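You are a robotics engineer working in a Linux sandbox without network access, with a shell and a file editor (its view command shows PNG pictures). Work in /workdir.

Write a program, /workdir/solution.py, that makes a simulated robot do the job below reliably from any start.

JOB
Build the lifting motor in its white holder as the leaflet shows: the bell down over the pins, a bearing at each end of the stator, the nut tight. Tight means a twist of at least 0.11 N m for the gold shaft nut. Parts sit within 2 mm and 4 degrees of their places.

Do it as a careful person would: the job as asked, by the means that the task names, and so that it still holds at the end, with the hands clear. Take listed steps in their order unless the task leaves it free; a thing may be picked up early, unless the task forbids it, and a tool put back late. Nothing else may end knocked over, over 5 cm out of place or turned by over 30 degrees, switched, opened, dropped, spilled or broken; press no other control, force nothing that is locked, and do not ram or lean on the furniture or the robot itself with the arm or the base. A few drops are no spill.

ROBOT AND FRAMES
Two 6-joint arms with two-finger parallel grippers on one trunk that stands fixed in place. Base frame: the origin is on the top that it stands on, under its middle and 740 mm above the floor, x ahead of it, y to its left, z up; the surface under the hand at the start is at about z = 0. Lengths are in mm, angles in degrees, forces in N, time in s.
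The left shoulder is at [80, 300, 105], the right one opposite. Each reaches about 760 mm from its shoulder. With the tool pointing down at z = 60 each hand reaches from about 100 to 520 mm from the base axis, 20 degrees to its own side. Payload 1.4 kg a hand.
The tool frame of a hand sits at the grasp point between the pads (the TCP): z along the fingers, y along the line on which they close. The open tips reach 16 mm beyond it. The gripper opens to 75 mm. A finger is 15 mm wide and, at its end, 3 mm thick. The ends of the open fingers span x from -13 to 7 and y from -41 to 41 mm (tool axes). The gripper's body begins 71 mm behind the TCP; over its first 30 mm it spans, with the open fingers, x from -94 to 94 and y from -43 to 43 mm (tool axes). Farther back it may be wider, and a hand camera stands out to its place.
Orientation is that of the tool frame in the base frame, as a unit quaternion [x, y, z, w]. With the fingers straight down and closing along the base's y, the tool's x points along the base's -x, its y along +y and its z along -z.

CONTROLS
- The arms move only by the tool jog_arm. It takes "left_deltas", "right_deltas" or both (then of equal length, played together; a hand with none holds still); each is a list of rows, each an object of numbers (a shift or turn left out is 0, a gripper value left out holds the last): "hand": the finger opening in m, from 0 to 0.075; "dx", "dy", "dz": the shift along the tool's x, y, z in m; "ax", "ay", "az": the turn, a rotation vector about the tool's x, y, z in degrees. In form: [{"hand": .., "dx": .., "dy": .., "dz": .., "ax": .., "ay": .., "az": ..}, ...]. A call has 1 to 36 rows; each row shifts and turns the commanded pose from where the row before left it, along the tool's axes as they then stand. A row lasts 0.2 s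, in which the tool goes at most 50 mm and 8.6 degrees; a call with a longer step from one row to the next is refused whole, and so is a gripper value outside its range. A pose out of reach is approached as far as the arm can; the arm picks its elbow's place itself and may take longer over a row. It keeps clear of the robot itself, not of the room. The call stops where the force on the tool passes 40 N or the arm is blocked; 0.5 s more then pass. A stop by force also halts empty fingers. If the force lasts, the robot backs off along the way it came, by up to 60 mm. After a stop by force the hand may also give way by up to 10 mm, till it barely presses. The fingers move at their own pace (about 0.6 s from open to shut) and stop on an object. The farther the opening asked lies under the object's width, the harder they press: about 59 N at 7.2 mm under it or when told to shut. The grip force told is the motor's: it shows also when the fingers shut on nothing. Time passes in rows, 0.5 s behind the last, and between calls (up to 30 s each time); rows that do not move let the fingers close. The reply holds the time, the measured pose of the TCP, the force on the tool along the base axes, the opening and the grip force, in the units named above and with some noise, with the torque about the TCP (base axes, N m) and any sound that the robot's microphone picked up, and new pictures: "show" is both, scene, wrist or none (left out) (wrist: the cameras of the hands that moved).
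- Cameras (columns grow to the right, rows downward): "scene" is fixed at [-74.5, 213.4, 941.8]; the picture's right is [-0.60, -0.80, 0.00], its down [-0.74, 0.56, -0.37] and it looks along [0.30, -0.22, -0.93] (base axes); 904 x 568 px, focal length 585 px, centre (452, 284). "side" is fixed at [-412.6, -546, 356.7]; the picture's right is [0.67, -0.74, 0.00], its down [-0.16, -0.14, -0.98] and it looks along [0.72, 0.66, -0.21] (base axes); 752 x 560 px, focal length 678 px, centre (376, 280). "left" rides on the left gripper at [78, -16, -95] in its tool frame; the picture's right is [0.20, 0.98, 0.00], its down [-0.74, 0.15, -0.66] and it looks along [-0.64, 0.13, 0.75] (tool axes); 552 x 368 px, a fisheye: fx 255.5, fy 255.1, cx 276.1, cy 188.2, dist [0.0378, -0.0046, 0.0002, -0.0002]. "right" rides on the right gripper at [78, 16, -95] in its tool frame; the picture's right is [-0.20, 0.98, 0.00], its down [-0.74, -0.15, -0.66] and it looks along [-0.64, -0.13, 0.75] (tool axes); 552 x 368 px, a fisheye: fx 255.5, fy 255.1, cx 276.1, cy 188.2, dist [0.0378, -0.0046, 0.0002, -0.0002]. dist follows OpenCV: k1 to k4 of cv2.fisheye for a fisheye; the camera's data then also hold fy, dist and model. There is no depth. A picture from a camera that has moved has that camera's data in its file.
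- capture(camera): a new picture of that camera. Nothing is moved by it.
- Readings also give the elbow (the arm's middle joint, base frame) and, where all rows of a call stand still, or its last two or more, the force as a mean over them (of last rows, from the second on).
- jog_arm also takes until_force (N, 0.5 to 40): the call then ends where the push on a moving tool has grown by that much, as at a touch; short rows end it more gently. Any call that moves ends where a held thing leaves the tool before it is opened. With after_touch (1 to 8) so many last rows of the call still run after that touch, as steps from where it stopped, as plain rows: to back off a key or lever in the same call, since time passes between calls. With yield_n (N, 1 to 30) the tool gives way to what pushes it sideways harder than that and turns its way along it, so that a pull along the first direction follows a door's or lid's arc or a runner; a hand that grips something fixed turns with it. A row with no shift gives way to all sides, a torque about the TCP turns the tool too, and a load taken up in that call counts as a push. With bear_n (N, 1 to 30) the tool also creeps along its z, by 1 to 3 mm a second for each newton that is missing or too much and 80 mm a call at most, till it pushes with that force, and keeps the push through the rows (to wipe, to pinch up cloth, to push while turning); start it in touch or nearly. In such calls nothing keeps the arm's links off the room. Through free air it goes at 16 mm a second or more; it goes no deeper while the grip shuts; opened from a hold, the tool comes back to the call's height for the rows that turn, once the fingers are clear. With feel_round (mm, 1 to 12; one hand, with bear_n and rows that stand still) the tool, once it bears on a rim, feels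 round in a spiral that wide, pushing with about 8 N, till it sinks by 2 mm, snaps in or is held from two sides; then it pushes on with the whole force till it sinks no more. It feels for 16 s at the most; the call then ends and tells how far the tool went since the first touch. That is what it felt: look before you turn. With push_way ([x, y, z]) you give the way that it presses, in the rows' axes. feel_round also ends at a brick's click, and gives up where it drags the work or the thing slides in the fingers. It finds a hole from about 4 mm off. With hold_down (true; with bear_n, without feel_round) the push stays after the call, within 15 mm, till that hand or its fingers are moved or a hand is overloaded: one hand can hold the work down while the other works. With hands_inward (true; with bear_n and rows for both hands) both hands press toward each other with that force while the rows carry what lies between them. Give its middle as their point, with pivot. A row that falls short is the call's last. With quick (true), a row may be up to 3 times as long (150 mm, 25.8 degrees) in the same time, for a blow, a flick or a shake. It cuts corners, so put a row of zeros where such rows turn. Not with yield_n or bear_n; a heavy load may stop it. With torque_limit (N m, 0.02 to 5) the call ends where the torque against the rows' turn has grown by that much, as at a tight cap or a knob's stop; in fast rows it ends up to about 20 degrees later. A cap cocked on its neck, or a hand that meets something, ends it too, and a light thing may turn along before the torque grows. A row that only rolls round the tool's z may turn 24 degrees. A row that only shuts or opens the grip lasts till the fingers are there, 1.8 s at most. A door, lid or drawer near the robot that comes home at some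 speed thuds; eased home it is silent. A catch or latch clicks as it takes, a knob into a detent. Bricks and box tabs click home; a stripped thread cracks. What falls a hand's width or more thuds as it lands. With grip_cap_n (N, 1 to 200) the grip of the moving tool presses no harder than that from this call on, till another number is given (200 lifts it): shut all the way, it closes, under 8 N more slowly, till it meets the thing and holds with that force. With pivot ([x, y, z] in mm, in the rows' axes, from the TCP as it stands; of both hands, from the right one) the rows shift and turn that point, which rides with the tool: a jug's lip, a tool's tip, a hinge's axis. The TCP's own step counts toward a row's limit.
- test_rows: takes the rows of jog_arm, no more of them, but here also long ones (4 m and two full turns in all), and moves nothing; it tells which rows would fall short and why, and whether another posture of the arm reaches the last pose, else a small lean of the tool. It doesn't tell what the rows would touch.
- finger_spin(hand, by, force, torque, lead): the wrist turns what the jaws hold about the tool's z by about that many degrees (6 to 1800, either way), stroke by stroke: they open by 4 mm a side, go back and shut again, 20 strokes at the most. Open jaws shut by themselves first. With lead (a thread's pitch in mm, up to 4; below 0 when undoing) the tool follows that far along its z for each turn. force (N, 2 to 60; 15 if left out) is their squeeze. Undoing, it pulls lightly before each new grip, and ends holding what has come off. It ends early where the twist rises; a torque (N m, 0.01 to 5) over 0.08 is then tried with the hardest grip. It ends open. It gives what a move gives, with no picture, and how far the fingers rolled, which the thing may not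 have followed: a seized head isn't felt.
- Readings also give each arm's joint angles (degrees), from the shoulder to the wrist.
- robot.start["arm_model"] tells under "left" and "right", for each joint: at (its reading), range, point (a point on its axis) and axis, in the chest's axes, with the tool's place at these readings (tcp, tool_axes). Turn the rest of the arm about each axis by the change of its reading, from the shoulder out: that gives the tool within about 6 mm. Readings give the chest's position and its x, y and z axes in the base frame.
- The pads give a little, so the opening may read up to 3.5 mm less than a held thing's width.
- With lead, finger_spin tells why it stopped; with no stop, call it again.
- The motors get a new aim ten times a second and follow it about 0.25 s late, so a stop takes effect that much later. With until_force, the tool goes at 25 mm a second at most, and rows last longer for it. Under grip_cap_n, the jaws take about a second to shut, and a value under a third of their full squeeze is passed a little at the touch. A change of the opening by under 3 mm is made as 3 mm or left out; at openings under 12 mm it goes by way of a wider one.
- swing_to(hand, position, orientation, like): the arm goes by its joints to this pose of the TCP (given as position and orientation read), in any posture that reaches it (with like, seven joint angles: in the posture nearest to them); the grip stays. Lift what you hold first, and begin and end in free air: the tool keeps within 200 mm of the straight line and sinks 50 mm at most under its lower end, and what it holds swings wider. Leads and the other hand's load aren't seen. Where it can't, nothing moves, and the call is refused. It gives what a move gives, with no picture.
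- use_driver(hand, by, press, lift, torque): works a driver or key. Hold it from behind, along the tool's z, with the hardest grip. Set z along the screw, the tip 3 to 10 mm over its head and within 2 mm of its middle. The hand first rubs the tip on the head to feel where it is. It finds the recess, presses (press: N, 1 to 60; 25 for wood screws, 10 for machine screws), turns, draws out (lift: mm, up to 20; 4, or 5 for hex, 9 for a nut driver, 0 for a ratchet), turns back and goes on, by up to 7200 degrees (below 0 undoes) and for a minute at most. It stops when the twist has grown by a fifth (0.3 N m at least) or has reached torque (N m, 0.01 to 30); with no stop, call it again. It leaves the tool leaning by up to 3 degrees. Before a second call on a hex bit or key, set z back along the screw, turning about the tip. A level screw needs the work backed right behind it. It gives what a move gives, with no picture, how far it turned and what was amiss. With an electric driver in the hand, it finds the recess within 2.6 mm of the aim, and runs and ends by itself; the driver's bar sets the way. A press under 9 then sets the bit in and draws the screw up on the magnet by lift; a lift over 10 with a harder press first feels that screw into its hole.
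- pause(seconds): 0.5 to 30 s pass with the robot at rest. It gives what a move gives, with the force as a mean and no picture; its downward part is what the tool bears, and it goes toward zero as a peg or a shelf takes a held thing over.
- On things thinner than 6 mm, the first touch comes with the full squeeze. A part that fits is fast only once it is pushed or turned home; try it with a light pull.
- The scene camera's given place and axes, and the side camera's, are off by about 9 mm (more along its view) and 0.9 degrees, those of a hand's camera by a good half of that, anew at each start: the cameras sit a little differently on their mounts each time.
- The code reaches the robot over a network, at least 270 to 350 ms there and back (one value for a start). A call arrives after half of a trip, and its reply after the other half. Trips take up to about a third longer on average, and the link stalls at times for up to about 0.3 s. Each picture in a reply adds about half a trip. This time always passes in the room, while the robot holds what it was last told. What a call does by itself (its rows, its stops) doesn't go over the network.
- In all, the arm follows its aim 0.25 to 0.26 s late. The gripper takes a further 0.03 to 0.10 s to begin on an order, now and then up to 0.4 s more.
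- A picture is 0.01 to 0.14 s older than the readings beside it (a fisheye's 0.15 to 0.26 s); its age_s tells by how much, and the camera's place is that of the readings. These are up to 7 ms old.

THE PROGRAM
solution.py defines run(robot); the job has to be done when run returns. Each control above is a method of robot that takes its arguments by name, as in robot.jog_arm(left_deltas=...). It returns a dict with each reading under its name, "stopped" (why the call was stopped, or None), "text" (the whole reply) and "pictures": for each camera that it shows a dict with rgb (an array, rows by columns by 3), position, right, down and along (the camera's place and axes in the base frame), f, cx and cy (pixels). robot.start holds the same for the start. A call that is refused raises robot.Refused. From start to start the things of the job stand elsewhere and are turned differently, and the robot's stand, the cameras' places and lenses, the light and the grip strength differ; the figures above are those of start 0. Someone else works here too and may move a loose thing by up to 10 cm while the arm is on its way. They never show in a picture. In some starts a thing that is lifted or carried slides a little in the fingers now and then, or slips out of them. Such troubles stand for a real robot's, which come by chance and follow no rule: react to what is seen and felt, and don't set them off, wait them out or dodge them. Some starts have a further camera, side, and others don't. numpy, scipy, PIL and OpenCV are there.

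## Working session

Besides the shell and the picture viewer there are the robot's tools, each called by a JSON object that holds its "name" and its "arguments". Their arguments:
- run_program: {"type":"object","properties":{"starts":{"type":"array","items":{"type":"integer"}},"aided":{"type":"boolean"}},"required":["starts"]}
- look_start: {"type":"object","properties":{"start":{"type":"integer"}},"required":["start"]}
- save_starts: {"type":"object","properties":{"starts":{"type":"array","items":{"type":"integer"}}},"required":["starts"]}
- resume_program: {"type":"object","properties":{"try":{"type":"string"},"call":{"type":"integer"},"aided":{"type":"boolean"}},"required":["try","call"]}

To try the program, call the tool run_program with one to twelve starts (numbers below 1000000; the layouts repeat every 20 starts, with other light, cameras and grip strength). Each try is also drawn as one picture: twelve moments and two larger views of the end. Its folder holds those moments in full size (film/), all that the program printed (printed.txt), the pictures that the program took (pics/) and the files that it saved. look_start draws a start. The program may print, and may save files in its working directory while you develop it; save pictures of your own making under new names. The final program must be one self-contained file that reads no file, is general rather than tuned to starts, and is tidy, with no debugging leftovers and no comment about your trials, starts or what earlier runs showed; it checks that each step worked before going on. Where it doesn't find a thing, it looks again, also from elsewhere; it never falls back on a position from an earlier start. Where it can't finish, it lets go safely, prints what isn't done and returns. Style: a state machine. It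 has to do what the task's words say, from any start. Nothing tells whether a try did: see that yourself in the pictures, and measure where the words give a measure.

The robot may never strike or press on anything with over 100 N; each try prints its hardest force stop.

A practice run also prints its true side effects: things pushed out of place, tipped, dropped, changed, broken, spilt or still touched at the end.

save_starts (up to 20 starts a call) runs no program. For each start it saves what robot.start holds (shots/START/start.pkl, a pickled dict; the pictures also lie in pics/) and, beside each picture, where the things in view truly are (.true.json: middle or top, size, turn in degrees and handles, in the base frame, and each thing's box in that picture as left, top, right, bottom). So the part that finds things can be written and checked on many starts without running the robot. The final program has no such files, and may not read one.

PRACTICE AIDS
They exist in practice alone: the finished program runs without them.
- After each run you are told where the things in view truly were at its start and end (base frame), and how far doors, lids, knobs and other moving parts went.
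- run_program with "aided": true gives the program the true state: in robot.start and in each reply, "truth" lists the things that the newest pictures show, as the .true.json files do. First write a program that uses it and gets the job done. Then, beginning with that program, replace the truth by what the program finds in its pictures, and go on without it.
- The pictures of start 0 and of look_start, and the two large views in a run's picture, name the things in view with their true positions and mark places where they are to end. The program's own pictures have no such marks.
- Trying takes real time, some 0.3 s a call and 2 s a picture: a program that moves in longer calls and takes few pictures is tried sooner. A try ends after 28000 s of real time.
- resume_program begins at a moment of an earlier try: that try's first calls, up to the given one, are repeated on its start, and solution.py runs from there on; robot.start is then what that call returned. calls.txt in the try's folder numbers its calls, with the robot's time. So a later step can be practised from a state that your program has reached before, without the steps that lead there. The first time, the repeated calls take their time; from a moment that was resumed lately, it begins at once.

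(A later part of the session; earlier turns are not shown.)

{"name": "run_program", "arguments": {"starts": [68,69,70,71,72,73,74,75,76,77,78,79]}}

```text
start 68: the program ran to its end; ended at 772 s after 444 calls; force stops 0; side effects: none; picture: runs/032_start68/film.png
truly, at the start (base frame, mm): red motor bell middle [242.0, 40.0, 24.0], turned 52.0 degrees; ball bearing middle [337.0, 200.0, 24.0], turned -88.0 degrees; wound stator middle [219.0, -209.0, 16.0], turned -13.0 degrees; ball bearing middle [340.0, 100.0, 24.0], turned -88.0 degrees; gold shaft nut middle [339.0, 150.0, 28.0], turned 92.0 degrees; bearing peg board middle [339.0, 150.0, 13.0], turned -88.0 degrees; spring clamp middle [581.0, 389.0, 13.0], turned 125.0 degrees; leaflet middle [550.0, -113.0, 133.0], turned -93.0 degrees; green cell middle [334.0, -511.0, 41.0], turned 90.0 degrees; green cell middle [334.0, -557.0, 41.0], turned 90.0 degrees; wooden cell rack middle [334.0, -580.0, 15.0], turned -90.0 degrees; green cell middle [334.0, -603.0, 41.0], turned 90.0 degrees; green cell middle [334.0, -649.0, 41.0], turned 90.0 degrees; silver thumb nut middle [254.0, -645.0, 8.0], turned 90.0 degrees
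truly, at the end (base frame, mm): red motor bell middle [284.0, -110.0, 32.0], turned 16.0 degrees; ball bearing middle [284.0, -110.0, 43.0], turned -136.0 degrees; wound stator middle [284.0, -110.0, 31.0], turned 23.0 degrees; ball bearing middle [284.0, -110.0, 19.0], turned -129.0 degrees; gold shaft nut middle [284.0, -110.0, 56.0], turned 32.0 degrees; green cell middle [334.0, -511.0, 41.0], turned 90.0 degrees; green cell middle [334.0, -557.0, 41.0], turned 90.0 degrees; bearing peg board middle [338.0, 151.0, 13.0], turned -88.0 degrees; wooden cell rack middle [334.0, -580.0, 15.0], turned -90.0 degrees; green cell middle [334.0, -603.0, 41.0], turned 90.0 degrees; green cell middle [334.0, -649.0, 41.0], turned 90.0 degrees; spring clamp middle [581.0, 389.0, 13.0], turned 125.0 degrees
The nut takes a twist of 0.36 N m.
The motor is built and the nut is tight.

start 69: the program ran to its end; ended at 815 s after 470 calls; force stops 0; side effects: none; picture: runs/032_start69/film.png
truly, at the start (base frame, mm): red motor bell middle [197.0, -14.0, 24.0], turned 141.0 degrees; ball bearing middle [326.0, 132.0, 24.0], turned -106.0 degrees; wound stator middle [223.0, -278.0, 16.0], turned 103.0 degrees; ball bearing middle [298.0, 36.0, 24.0], turned -106.0 degrees; gold shaft nut middle [312.0, 84.0, 28.0], turned 74.0 degrees; leaflet middle [608.0, -286.0, 133.0], turned -98.0 degrees; spring clamp middle [581.0, 339.0, 13.0], turned 125.0 degrees; bearing peg board middle [312.0, 84.0, 13.0], turned -106.0 degrees; green cell middle [334.0, -561.0, 41.0], turned 90.0 degrees; green cell middle [334.0, -607.0, 41.0], turned 90.0 degrees; wooden cell rack middle [334.0, -630.0, 15.0], turned -90.0 degrees; green cell middle [334.0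, -653.0, 41.0], turned 90.0 degrees; green cell middle [334.0, -699.0, 41.0], turned 90.0 degrees; silver thumb nut middle [254.0, -695.0, 8.0], turned 90.0 degrees
truly, at the end (base frame, mm): red motor bell middle [284.0, -160.0, 32.0], turned 76.0 degrees; ball bearing middle [284.0, -160.0, 19.0], turned -147.0 degrees; wound stator middle [284.0, -160.0, 31.0], turned -177.0 degrees; ball bearing middle [284.0, -160.0, 43.0], turned -47.0 degrees; gold shaft nut middle [284.0, -160.0, 56.0], turned -5.0 degrees; green cell middle [334.0, -561.0, 41.0], turned 90.0 degrees; green cell middle [334.0, -607.0, 41.0], turned 90.0 degrees; bearing peg board middle [312.0, 84.0, 13.0], turned -107.0 degrees; wooden cell rack middle [334.0, -630.0, 15.0], turned -90.0 degrees; green cell middle [334.0, -653.0, 41.0], turned 90.0 degrees; silver thumb nut middle [254.0, -695.0, 8.0], turned 90.0 degrees; green cell middle [334.0, -699.0, 41.0], turned 90.0 degrees; spring clamp middle [581.0, 339.0, 13.0], turned 125.0 degrees; leaflet middle [608.0, -286.0, 133.0], turned -98.0 degrees; white pack shell middle [299.0, -830.0, 49.0], turned -90.0 degrees
The nut takes a twist of 0.29 N m.
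The motor is built and the nut is tight.

start 70: the program ran to its end; ended at 683 s after 381 calls; force stops 0; side effects: none; picture: runs/032_start70/film.png
truly, at the start (base frame, mm): red motor bell middle [104.0, 30.0, 24.0], turned -113.0 degrees; ball bearing middle [391.0, 213.0, 24.0], turned -102.0 degrees; wound stator middle [379.0, -267.0, 16.0], turned 155.0 degrees; ball bearing middle [370.0, 115.0, 24.0], turned -102.0 degrees; gold shaft nut middle [381.0, 164.0, 28.0], turned 78.0 degrees; green cell middle [334.0, -411.0, 41.0], turned 90.0 degrees; bearing peg board middle [381.0, 164.0, 13.0], turned -102.0 degrees; green cell middle [334.0, -457.0, 41.0], turned 90.0 degrees; leaflet middle [555.0, -154.0, 133.0], turned -93.0 degrees; wooden cell rack middle [334.0, -480.0, 15.0], turned -90.0 degrees; green cell middle [334.0, -503.0, 41.0], turned 90.0 degrees; green cell middle [334.0, -549.0, 41.0], turned 90.0 degrees; spring clamp middle [581.0, 489.0, 13.0], turned 125.0 degrees; silver thumb nut middle [254.0, -545.0, 8.0], turned 90.0 degrees; white pack shell middle [299.0, -680.0, 49.0], turned -90.0 degrees; leaflet middle [588.0, -680.0, 133.0], turned -90.0 degrees
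truly, at the end (base frame, mm): red motor bell middle [284.0, -10.0, 32.0], turned -164.0 degrees; ball bearing middle [284.0, -10.0, 19.0], turned -160.0 degrees; wound stator middle [284.0, -10.0, 31.0], turned 121.0 degrees; ball bearing middle [284.0, -10.0, 43.0], turned -144.0 degrees; gold shaft nut middle [284.0, -10.0, 56.0], turned 87.0 degrees; green cell middle [334.0, -411.0, 41.0], turned 90.0 degrees; green cell middle [334.0, -457.0, 41.0], turned 90.0 degrees; green cell middle [334.0, -503.0, 41.0], turned 90.0 degrees; wooden cell rack middle [334.0, -480.0, 15.0], turned -90.0 degrees; silver thumb nut middle [254.0, -545.0, 8.0], turned 90.0 degrees; green cell middle [334.0, -549.0, 41.0], turned 90.0 degrees; white pack shell middle [299.0, -680.0, 49.0], turned -90.0 degrees; bearing peg board middle [380.0, 164.0, 13.0], turned -102.0 degrees; spring clamp middle [581.0, 489.0, 13.0], turned 125.0 degrees; leaflet middle [555.0, -154.0, 133.0], turned -93.0 degrees; leaflet middle [588.0, -680.0, 133.0], turned -90.0 degrees
The nut takes a twist of 0.28 N m.
The motor is built and the nut is tight.

start 71: the program ran to its end; ended at 1377 s after 734 calls; force stops 0; side effects: none; picture: runs/032_start71/film.png
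truly, at the start (base frame, mm): red motor bell middle [328.0, 6.0, 24.0], turned -36.0 degrees; ball bearing middle [255.0, 190.0, 24.0], turned -89.0 degrees; wound stator middle [248.0, -261.0, 16.0], turned -159.0 degrees; ball bearing middle [257.0, 90.0, 24.0], turned -89.0 degrees; gold shaft nut middle [256.0, 140.0, 28.0], turned 91.0 degrees; leaflet middle [567.0, -209.0, 133.0], turned -73.0 degrees; spring clamp middle [581.0, 389.0, 13.0], turned 125.0 degrees; bearing peg board middle [256.0, 140.0, 13.0], turned -89.0 degrees; green cell middle [334.0, -511.0, 41.0], turned 90.0 degrees; green cell middle [334.0, -557.0, 41.0], turned 90.0 degrees; wooden cell rack middle [334.0, -580.0, 15.0], turned -90.0 degrees; green cell middle [334.0, -603.0, 41.0], turned 90.0 degrees; green cell middle [334.0, -649.0, 41.0], turned 90.0 degrees; silver thumb nut middle [254.0, -645.0, 8.0], turned 90.0 degrees
truly, at the end (base frame, mm): red motor bell middle [284.0, -110.0, 32.0], turned -31.0 degrees; ball bearing middle [285.0, -110.0, 19.0], turned -99.0 degrees; wound stator middle [285.0, -111.0, 31.0], turned -95.0 degrees; ball bearing middle [284.0, -110.0, 43.0], turned -34.0 degrees; gold shaft nut middle [265.0, -27.0, 8.0], turned -18.0 degrees; green cell middle [334.0, -511.0, 41.0], turned 90.0 degrees; green cell middle [334.0, -557.0, 41.0], turned 90.0 degrees; bearing peg board middle [256.0, 141.0, 13.0], turned -89.0 degrees; wooden cell rack middle [334.0, -580.0, 15.0], turned -90.0 degrees; green cell middle [334.0, -603.0, 41.0], turned 90.0 degrees; silver thumb nut middle [254.0, -645.0, 8.0], turned 90.0 degrees; green cell middle [334.0, -649.0, 41.0], turned 90.0 degrees; spring clamp middle [581.0, 389.0, 13.0], turned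 125.0 degrees; white pack shell middle [299.0, -780.0, 49.0], turned -90.0 degrees; leaflet middle [567.0, -209.0, 133.0], turned -73.0 degrees
pick_up: the fingers didn't shut on the fallen nut
regrip: the nut isn't on the shaft
pick_up: the fingers didn't shut on the fallen nut
find: the nut keeps getting away
find: the nut keeps getting away
find: the nut keeps getting away
find: the nut keeps getting away
find: the nut keeps getting away
find: the nut keeps getting away
Not done: the nut, tight

start 72: the program ran to its end; ended at 707 s after 394 calls; force stops 0; side effects: none; picture: runs/032_start72/film.png
truly, at the start (base frame, mm): red motor bell middle [159.0, 87.0, 24.0], turned -51.0 degrees; ball bearing middle [393.0, 178.0, 24.0], turned -58.0 degrees; wound stator middle [239.0, -201.0, 16.0], turned 168.0 degrees; ball bearing middle [446.0, 93.0, 24.0], turned -58.0 degrees; gold shaft nut middle [419.0, 136.0, 28.0], turned 122.0 degrees; leaflet middle [501.0, -203.0, 133.0], turned -86.0 degrees; bearing peg board middle [419.0, 136.0, 13.0], turned -58.0 degrees; green cell middle [284.0, -461.0, 41.0], turned 90.0 degrees; spring clamp middle [531.0, 439.0, 13.0], turned 125.0 degrees; green cell middle [284.0, -507.0, 41.0], turned 90.0 degrees; wooden cell rack middle [284.0, -530.0, 15.0], turned -90.0 degrees; green cell middle [284.0, -553.0, 41.0], turned 90.0 degrees; green cell middle [284.0, -599.0, 41.0], turned 90.0 degrees; silver thumb nut middle [204.0, -595.0, 8.0], turned 90.0 degrees
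truly, at the end (base frame, mm): red motor bell middle [234.0, -60.0, 32.0], turned -44.0 degrees; wound stator middle [234.0, -60.0, 31.0], turned 176.0 degrees; ball bearing middle [234.0, -60.0, 43.0], turned -169.0 degrees; gold shaft nut middle [234.0, -60.0, 56.0], turned 121.0 degrees; green cell middle [284.0, -461.0, 41.0], turned 90.0 degrees; green cell middle [284.0, -507.0, 41.0], turned 90.0 degrees; green cell middle [284.0, -553.0, 41.0], turned 90.0 degrees; wooden cell rack middle [284.0, -530.0, 15.0], turned -90.0 degrees; silver thumb nut middle [204.0, -595.0, 8.0], turned 90.0 degrees; green cell middle [284.0, -599.0, 41.0], turned 90.0 degrees; white pack shell middle [249.0, -730.0, 49.0], turned -90.0 degrees; spring clamp middle [531.0, 439.0, 13.0], turned 125.0 degrees; bearing peg board middle [419.0, 136.0, 13.0], turned -58.0 degrees; leaflet middle [501.0, -203.0, 133.0], turned -86.0 degrees; leaflet middle [538.0, -730.0, 133.0], turned -90.0 degrees
The nut takes a twist of 0.29 N m.
The motor is built and the nut is tight.

start 73: the program ran to its end; ended at 720 s after 409 calls; force stops 0; side effects: none; picture: runs/032_start73/film.png
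truly, at the start (base frame, mm): red motor bell middle [241.0, -9.0, 24.0], turned -116.0 degrees; ball bearing middle [269.0, 198.0, 24.0], turned -120.0 degrees; wound stator middle [345.0, -227.0, 16.0], turned -76.0 degrees; ball bearing middle [219.0, 111.0, 24.0], turned -120.0 degrees; gold shaft nut middle [244.0, 154.0, 28.0], turned 60.0 degrees; leaflet middle [564.0, -272.0, 133.0], turned -74.0 degrees; bearing peg board middle [244.0, 154.0, 13.0], turned -120.0 degrees; spring clamp middle [581.0, 389.0, 13.0], turned 125.0 degrees; green cell middle [334.0, -511.0, 41.0], turned 90.0 degrees; green cell middle [334.0, -557.0, 41.0], turned 90.0 degrees; wooden cell rack middle [334.0, -580.0, 15.0], turned -90.0 degrees; green cell middle [334.0, -603.0, 41.0], turned 90.0 degrees; green cell middle [334.0, -649.0, 41.0], turned 90.0 degrees; silver thumb nut middle [254.0, -645.0, 8.0], turned 90.0 degrees
truly, at the end (base frame, mm): red motor bell middle [284.0, -110.0, 32.0], turned -164.0 degrees; ball bearing middle [284.0, -110.0, 19.0], turned -154.0 degrees; wound stator middle [284.0, -110.0, 31.0], turned -80.0 degrees; ball bearing middle [284.0, -110.0, 43.0], turned 111.0 degrees; gold shaft nut middle [284.0, -110.0, 56.0], turned 10.0 degrees; green cell middle [334.0, -511.0, 41.0], turned 90.0 degrees; bearing peg board middle [244.0, 154.0, 13.0], turned -120.0 degrees; green cell middle [334.0, -557.0, 41.0], turned 90.0 degrees; wooden cell rack middle [334.0, -580.0, 15.0], turned -90.0 degrees; green cell middle [334.0, -603.0, 41.0], turned 90.0 degrees; silver thumb nut middle [254.0, -645.0, 8.0], turned 90.0 degrees; green cell middle [334.0, -649.0, 41.0], turned 90.0 degrees; spring clamp middle [581.0, 389.0, 13.0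], turned 125.0 degrees; white pack shell middle [299.0, -780.0, 49.0], turned -90.0 degrees; leaflet middle [564.0, -272.0, 133.0], turned -74.0 degrees
grip: the stator is no longer between the fingers
The nut takes a twist of 0.29 N m.
The motor is built and the nut is tight.

start 74: the program ran to its end; ended at 721 s after 390 calls; force stops 0; side effects: none; picture: runs/032_start74/film.png
truly, at the start (base frame, mm): red motor bell middle [206.0, 138.0, 24.0], turned -20.0 degrees; ball bearing middle [429.0, 263.0, 24.0], turned -122.0 degrees; wound stator middle [199.0, -169.0, 16.0], turned -14.0 degrees; ball bearing middle [376.0, 178.0, 24.0], turned -122.0 degrees; gold shaft nut middle [403.0, 220.0, 28.0], turned 58.0 degrees; bearing peg board middle [403.0, 220.0, 13.0], turned -122.0 degrees; green cell middle [284.0, -411.0, 41.0], turned 90.0 degrees; green cell middle [284.0, -457.0, 41.0], turned 90.0 degrees; wooden cell rack middle [284.0, -480.0, 15.0], turned -90.0 degrees; green cell middle [284.0, -503.0, 41.0], turned 90.0 degrees; leaflet middle [466.0, -113.0, 133.0], turned -82.0 degrees; spring clamp middle [531.0, 489.0, 13.0], turned 125.0 degrees; green cell middle [284.0, -549.0, 41.0], turned 90.0 degrees; silver thumb nut middle [204.0, -545.0, 8.0], turned 90.0 degrees; white pack shell middle [249.0, -680.0, 49.0], turned -90.0 degrees; leaflet middle [538.0, -680.0, 133.0], turned -90.0 degrees
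truly, at the end (base frame, mm): red motor bell middle [234.0, -10.0, 32.0], turned -44.0 degrees; ball bearing middle [234.0, -10.0, 43.0], turned 163.0 degrees; wound stator middle [234.0, -10.0, 31.0], turned 5.0 degrees; ball bearing middle [234.0, -10.0, 19.0], turned 121.0 degrees; gold shaft nut middle [234.0, -10.0, 56.0], turned 51.0 degrees; green cell middle [284.0, -411.0, 41.0], turned 90.0 degrees; green cell middle [284.0, -457.0, 41.0], turned 90.0 degrees; green cell middle [284.0, -503.0, 41.0], turned 90.0 degrees; wooden cell rack middle [284.0, -480.0, 15.0], turned -90.0 degrees; silver thumb nut middle [204.0, -545.0, 8.0], turned 90.0 degrees; bearing peg board middle [403.0, 220.0, 13.0], turned -122.0 degrees; white pack shell middle [249.0, -680.0, 49.0], turned -90.0 degrees; spring clamp middle [531.0, 489.0, 13.0], turned 125.0 degrees; leaflet middle [466.0, -113.0, 133.0], turned -82.0 degrees; leaflet middle [538.0, -680.0, 133.0], turned -90.0 degrees
The nut takes a twist of 0.28 N m.
The motor is built and the nut is tight.

start 75: the program ran to its end; ended at 709 s after 384 calls; force stops 0; side effects: none; picture: runs/032_start75/film.png
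truly, at the start (base frame, mm): red motor bell middle [94.0, 69.0, 24.0], turned 40.0 degrees; ball bearing middle [311.0, 198.0, 24.0], turned -78.0 degrees; wound stator middle [238.0, -139.0, 16.0], turned -123.0 degrees; ball bearing middle [332.0, 100.0, 24.0], turned -78.0 degrees; gold shaft nut middle [321.0, 149.0, 28.0], turned 102.0 degrees; green cell middle [284.0, -361.0, 41.0], turned 90.0 degrees; green cell middle [284.0, -407.0, 41.0], turned 90.0 degrees; bearing peg board middle [321.0, 149.0, 13.0], turned -78.0 degrees; wooden cell rack middle [284.0, -430.0, 15.0], turned -90.0 degrees; green cell middle [284.0, -453.0, 41.0], turned 90.0 degrees; green cell middle [284.0, -499.0, 41.0], turned 90.0 degrees; spring clamp middle [531.0, 539.0, 13.0], turned 125.0 degrees; silver thumb nut middle [204.0, -495.0, 8.0], turned 90.0 degrees; leaflet middle [559.0, 3.0, 133.0], turned -88.0 degrees; leaflet middle [538.0, -630.0, 133.0], turned -90.0 degrees; white pack shell middle [249.0, -630.0, 49.0], turned -90.0 degrees
truly, at the end (base frame, mm): red motor bell middle [234.0, 40.0, 32.0], turned 16.0 degrees; ball bearing middle [234.0, 40.0, 43.0], turned -127.0 degrees; wound stator middle [234.0, 40.0, 31.0], turned -156.0 degrees; ball bearing middle [234.0, 40.0, 19.0], turned -113.0 degrees; gold shaft nut middle [234.0, 40.0, 56.0], turned 117.0 degrees; green cell middle [284.0, -361.0, 41.0], turned 90.0 degrees; green cell middle [284.0, -407.0, 41.0], turned 90.0 degrees; green cell middle [284.0, -453.0, 41.0], turned 90.0 degrees; wooden cell rack middle [284.0, -430.0, 15.0], turned -90.0 degrees; green cell middle [284.0, -499.0, 41.0], turned 90.0 degrees; silver thumb nut middle [204.0, -495.0, 8.0], turned 90.0 degrees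; white pack shell middle [249.0, -630.0, 49.0], turned -90.0 degrees; bearing peg board middle [321.0, 149.0, 13.0], turned -78.0 degrees; spring clamp middle [531.0, 539.0, 13.0], turned 125.0 degrees; leaflet middle [538.0, -630.0, 133.0], turned -90.0 degrees
The nut takes a twist of 0.34 N m.
The motor is built and the nut is tight.

start 76: the program ran to its end; ended at 738 s after 405 calls; force stops 0; side effects: none; picture: runs/032_start76/film.png
truly, at the start (base frame, mm): red motor bell middle [116.0, -3.0, 24.0], turned -12.0 degrees; ball bearing middle [389.0, 192.0, 24.0], turned -87.0 degrees; wound stator middle [78.0, -85.0, 16.0], turned -170.0 degrees; ball bearing middle [395.0, 92.0, 24.0], turned -87.0 degrees; gold shaft nut middle [392.0, 142.0, 28.0], turned 93.0 degrees; green cell middle [284.0, -411.0, 41.0], turned 90.0 degrees; bearing peg board middle [392.0, 142.0, 13.0], turned -87.0 degrees; green cell middle [284.0, -457.0, 41.0], turned 90.0 degrees; leaflet middle [565.0, -128.0, 133.0], turned -86.0 degrees; wooden cell rack middle [284.0, -480.0, 15.0], turned -90.0 degrees; green cell middle [284.0, -503.0, 41.0], turned 90.0 degrees; spring clamp middle [531.0, 489.0, 13.0], turned 125.0 degrees; green cell middle [284.0, -549.0, 41.0], turned 90.0 degrees; silver thumb nut middle [204.0, -545.0, 8.0], turned 90.0 degrees; leaflet middle [538.0, -680.0, 133.0], turned -90.0 degrees
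truly, at the end (base frame, mm): red motor bell middle [234.0, -10.0, 32.0], turned -44.0 degrees; ball bearing middle [234.0, -10.0, 43.0], turned -155.0 degrees; wound stator middle [234.0, -10.0, 31.0], turned -151.0 degrees; gold shaft nut middle [234.0, -10.0, 56.0], turned 40.0 degrees; green cell middle [284.0, -411.0, 41.0], turned 90.0 degrees; green cell middle [284.0, -457.0, 41.0], turned 90.0 degrees; green cell middle [284.0, -503.0, 41.0], turned 90.0 degrees; wooden cell rack middle [284.0, -480.0, 15.0], turned -90.0 degrees; silver thumb nut middle [204.0, -545.0, 8.0], turned 90.0 degrees; white pack shell middle [249.0, -680.0, 49.0], turned -90.0 degrees; bearing peg board middle [392.0, 142.0, 13.0], turned -87.0 degrees; spring clamp middle [531.0, 489.0, 13.0], turned 125.0 degrees; leaflet middle [538.0, -680.0, 133.0], turned -90.0 degrees; leaflet middle [565.0, -128.0, 133.0], turned -86.0 degrees
The nut takes a twist of 0.27 N m.
The motor is built and the nut is tight.

start 77: the program ran to its end; ended at 659 s after 367 calls; force stops 0; side effects: none; picture: runs/032_start77/film.png
truly, at the start (base frame, mm): red motor bell middle [125.0, 53.0, 24.0], turned 148.0 degrees; ball bearing middle [370.0, 83.0, 24.0], turned -110.0 degrees; wound stator middle [77.0, -141.0, 16.0], turned 128.0 degrees; ball bearing middle [336.0, -11.0, 24.0], turned -110.0 degrees; gold shaft nut middle [353.0, 36.0, 28.0], turned 70.0 degrees; spring clamp middle [531.0, 389.0, 13.0], turned 125.0 degrees; leaflet middle [581.0, -129.0, 133.0], turned -91.0 degrees; green cell middle [284.0, -511.0, 41.0], turned 90.0 degrees; bearing peg board middle [353.0, 36.0, 13.0], turned -110.0 degrees; green cell middle [284.0,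 -557.0, 41.0], turned 90.0 degrees; wooden cell rack middle [284.0, -580.0, 15.0], turned -90.0 degrees; green cell middle [284.0, -603.0, 41.0], turned 90.0 degrees; green cell middle [284.0, -649.0, 41.0], turned 90.0 degrees; silver thumb nut middle [204.0, -645.0, 8.0], turned 90.0 degrees
truly, at the end (base frame, mm): red motor bell middle [234.0, -110.0, 32.0], turned 76.0 degrees; ball bearing middle [234.0, -110.0, 19.0], turned 119.0 degrees; wound stator middle [234.0, -110.0, 31.0], turned 111.0 degrees; ball bearing middle [234.0, -110.0, 43.0], turned -131.0 degrees; gold shaft nut middle [234.0, -110.0, 56.0], turned -155.0 degrees; green cell middle [284.0, -511.0, 41.0], turned 90.0 degrees; green cell middle [284.0, -557.0, 41.0], turned 90.0 degrees; wooden cell rack middle [284.0, -580.0, 15.0], turned -90.0 degrees; green cell middle [284.0, -603.0, 41.0], turned 90.0 degrees; silver thumb nut middle [204.0, -645.0, 8.0], turned 90.0 degrees; green cell middle [284.0, -649.0, 41.0], turned 90.0 degrees; spring clamp middle [531.0, 389.0, 13.0], turned 125.0 degrees; bearing peg board middle [353.0, 36.0, 13.0], turned -110.0 degrees; white pack shell middle [249.0, -780.0, 49.0], turned -90.0 degrees
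The nut takes a twist of 0.27 N m.
The motor is built and the nut is tight.

start 78: the program ran to its end; ended at 683 s after 388 calls; force stops 0; side effects: none; picture: runs/032_start78/film.png
truly, at the start (base frame, mm): red motor bell middle [258.0, 139.0, 24.0], turned -83.0 degrees; ball bearing middle [313.0, 318.0, 24.0], turned -110.0 degrees; wound stator middle [122.0, -105.0, 16.0], turned -3.0 degrees; ball bearing middle [279.0, 224.0, 24.0], turned -110.0 degrees; gold shaft nut middle [296.0, 271.0, 28.0], turned 70.0 degrees; bearing peg board middle [296.0, 271.0, 13.0], turned -110.0 degrees; green cell middle [334.0, -411.0, 41.0], turned 90.0 degrees; leaflet middle [500.0, -145.0, 133.0], turned -83.0 degrees; green cell middle [334.0, -457.0, 41.0], turned 90.0 degrees; wooden cell rack middle [334.0, -480.0, 15.0], turned -90.0 degrees; green cell middle [334.0, -503.0, 41.0], turned 90.0 degrees; green cell middle [334.0, -549.0, 41.0], turned 90.0 degrees; spring clamp middle [581.0, 489.0, 13.0], turned 125.0 degrees; silver thumb nut middle [254.0, -545.0, 8.0], turned 90.0 degrees; white pack shell middle [299.0, -680.0, 49.0], turned -90.0 degrees; leaflet middle [588.0, -680.0, 133.0], turned -90.0 degrees
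truly, at the end (base frame, mm): red motor bell middle [284.0, -10.0, 32.0], turned -104.0 degrees; ball bearing middle [284.0, -10.0, 19.0], turned -179.0 degrees; wound stator middle [284.0, -9.0, 31.0], turned -25.0 degrees; ball bearing middle [284.0, -10.0, 43.0], turned -167.0 degrees; gold shaft nut middle [284.0, -10.0, 56.0], turned 62.0 degrees; green cell middle [334.0, -411.0, 41.0], turned 90.0 degrees; green cell middle [334.0, -457.0, 41.0], turned 90.0 degrees; green cell middle [334.0, -503.0, 41.0], turned 90.0 degrees; wooden cell rack middle [334.0, -480.0, 15.0], turned -90.0 degrees; bearing peg board middle [295.0, 271.0, 13.0], turned -110.0 degrees; silver thumb nut middle [254.0, -545.0, 8.0], turned 90.0 degrees; green cell middle [334.0, -549.0, 41.0], turned 90.0 degrees; white pack shell middle [299.0, -680.0, 49.0], turned -90.0 degrees; leaflet middle [500.0, -145.0, 133.0], turned -83.0 degrees; spring clamp middle [581.0, 489.0, 13.0], turned 125.0 degrees
The nut takes a twist of 0.28 N m.
The motor is built and the nut is tight.

start 79: the program ran to its end; ended at 689 s after 392 calls; force stops 0; side effects: none; picture: runs/032_start79/film.png
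truly, at the start (base frame, mm): red motor bell middle [222.0, 96.0, 24.0], turned 135.0 degrees; ball bearing middle [346.0, 260.0, 24.0], turned -105.0 degrees; wound stator middle [142.0, -184.0, 16.0], turned -125.0 degrees; ball bearing middle [320.0, 164.0, 24.0], turned -105.0 degrees; gold shaft nut middle [333.0, 212.0, 28.0], turned 75.0 degrees; bearing peg board middle [333.0, 212.0, 13.0], turned -105.0 degrees; green cell middle [334.0, -411.0, 41.0], turned 90.0 degrees; green cell middle [334.0, -457.0, 41.0], turned 90.0 degrees; wooden cell rack middle [334.0, -480.0, 15.0], turned -90.0 degrees; green cell middle [334.0, -503.0, 41.0], turned 90.0 degrees; green cell middle [334.0, -549.0, 41.0], turned 90.0 degrees; spring clamp middle [581.0, 489.0, 13.0], turned 125.0 degrees; silver thumb nut middle [254.0, -545.0, 8.0], turned 90.0 degrees; leaflet middle [550.0, 22.0, 133.0], turned -100.0 degrees; white pack shell middle [299.0, -680.0, 49.0], turned -90.0 degrees; leaflet middle [588.0, -680.0, 133.0], turned -90.0 degrees
truly, at the end (base frame, mm): red motor bell middle [284.0, -10.0, 32.0], turned 136.0 degrees; ball bearing middle [284.0, -10.0, 19.0], turned -166.0 degrees; wound stator middle [284.0, -9.0, 31.0], turned -76.0 degrees; ball bearing middle [284.0, -10.0, 43.0], turned -140.0 degrees; gold shaft nut middle [284.0, -10.0, 56.0], turned 84.0 degrees; green cell middle [334.0, -411.0, 41.0], turned 90.0 degrees; green cell middle [334.0, -457.0, 41.0], turned 90.0 degrees; green cell middle [334.0, -503.0, 41.0], turned 90.0 degrees; wooden cell rack middle [334.0, -480.0, 15.0], turned -90.0 degrees; silver thumb nut middle [254.0, -545.0, 8.0], turned 90.0 degrees; green cell middle [334.0, -549.0, 41.0], turned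 90.0 degrees; bearing peg board middle [333.0, 212.0, 13.0], turned -105.0 degrees; white pack shell middle [299.0, -680.0, 49.0], turned -90.0 degrees; spring clamp middle [581.0, 489.0, 13.0], turned 125.0 degrees
The nut takes a twist of 0.30 N m.
The motor is built and the nut is tight.
```

```bash
cd /workdir; ls; ls runs/032_start71; cat runs/032_start71/printed.txt; wc -l runs/032_start71/calls.txt; ls runs/032_start71/pics | wc -l
```

```text
__pycache__
ba.py
build.sh
chk.pkl
chk.py
dims.py
drops.py
e1.py
e2.py
e3.py
e4.py
edit.py
exp.py
exp_drop.py
exp_drop2.py
exp_lay.py
exp_park.py
exp_small.py
exp_stack.py
fh.py
fh2.py
fh3.py
fing.py
good_final_031.py
holders.json
kin.py
lib0.py
load.py
ly.py
ly2.py
ly3.py
ly4.py
lying.pkl
mont.py
names.py
nutlog.py
o1.txt
o2.txt
pics
qstat.py
reach0.py
runs
scenes.pkl
shots
show.py
sm.sh
solution.py
spots.py
src
st.py
start0
t1.py
t44.py
t44b.py
t_lay.py
t_parts.py
t_reach.py
t_scene.py
tb.pkl
tb.py
tn.py
tr.py
trk.pkl
trk0.py
tw.py
vis0.py
wstat.py
wy.py
calls.txt
film
film.png
pics
printed.txt
solution.py
pick_up: the fingers didn't shut on the fallen nut
regrip: the nut isn't on the shaft
pick_up: the fingers didn't shut on the fallen nut
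find: the nut keeps getting away
find: the nut keeps getting away
find: the nut keeps getting away
find: the nut keeps getting away
find: the nut keeps getting away
find: the nut keeps getting away
Not done: the nut, tight
734 runs/032_start71/calls.txt
482
```

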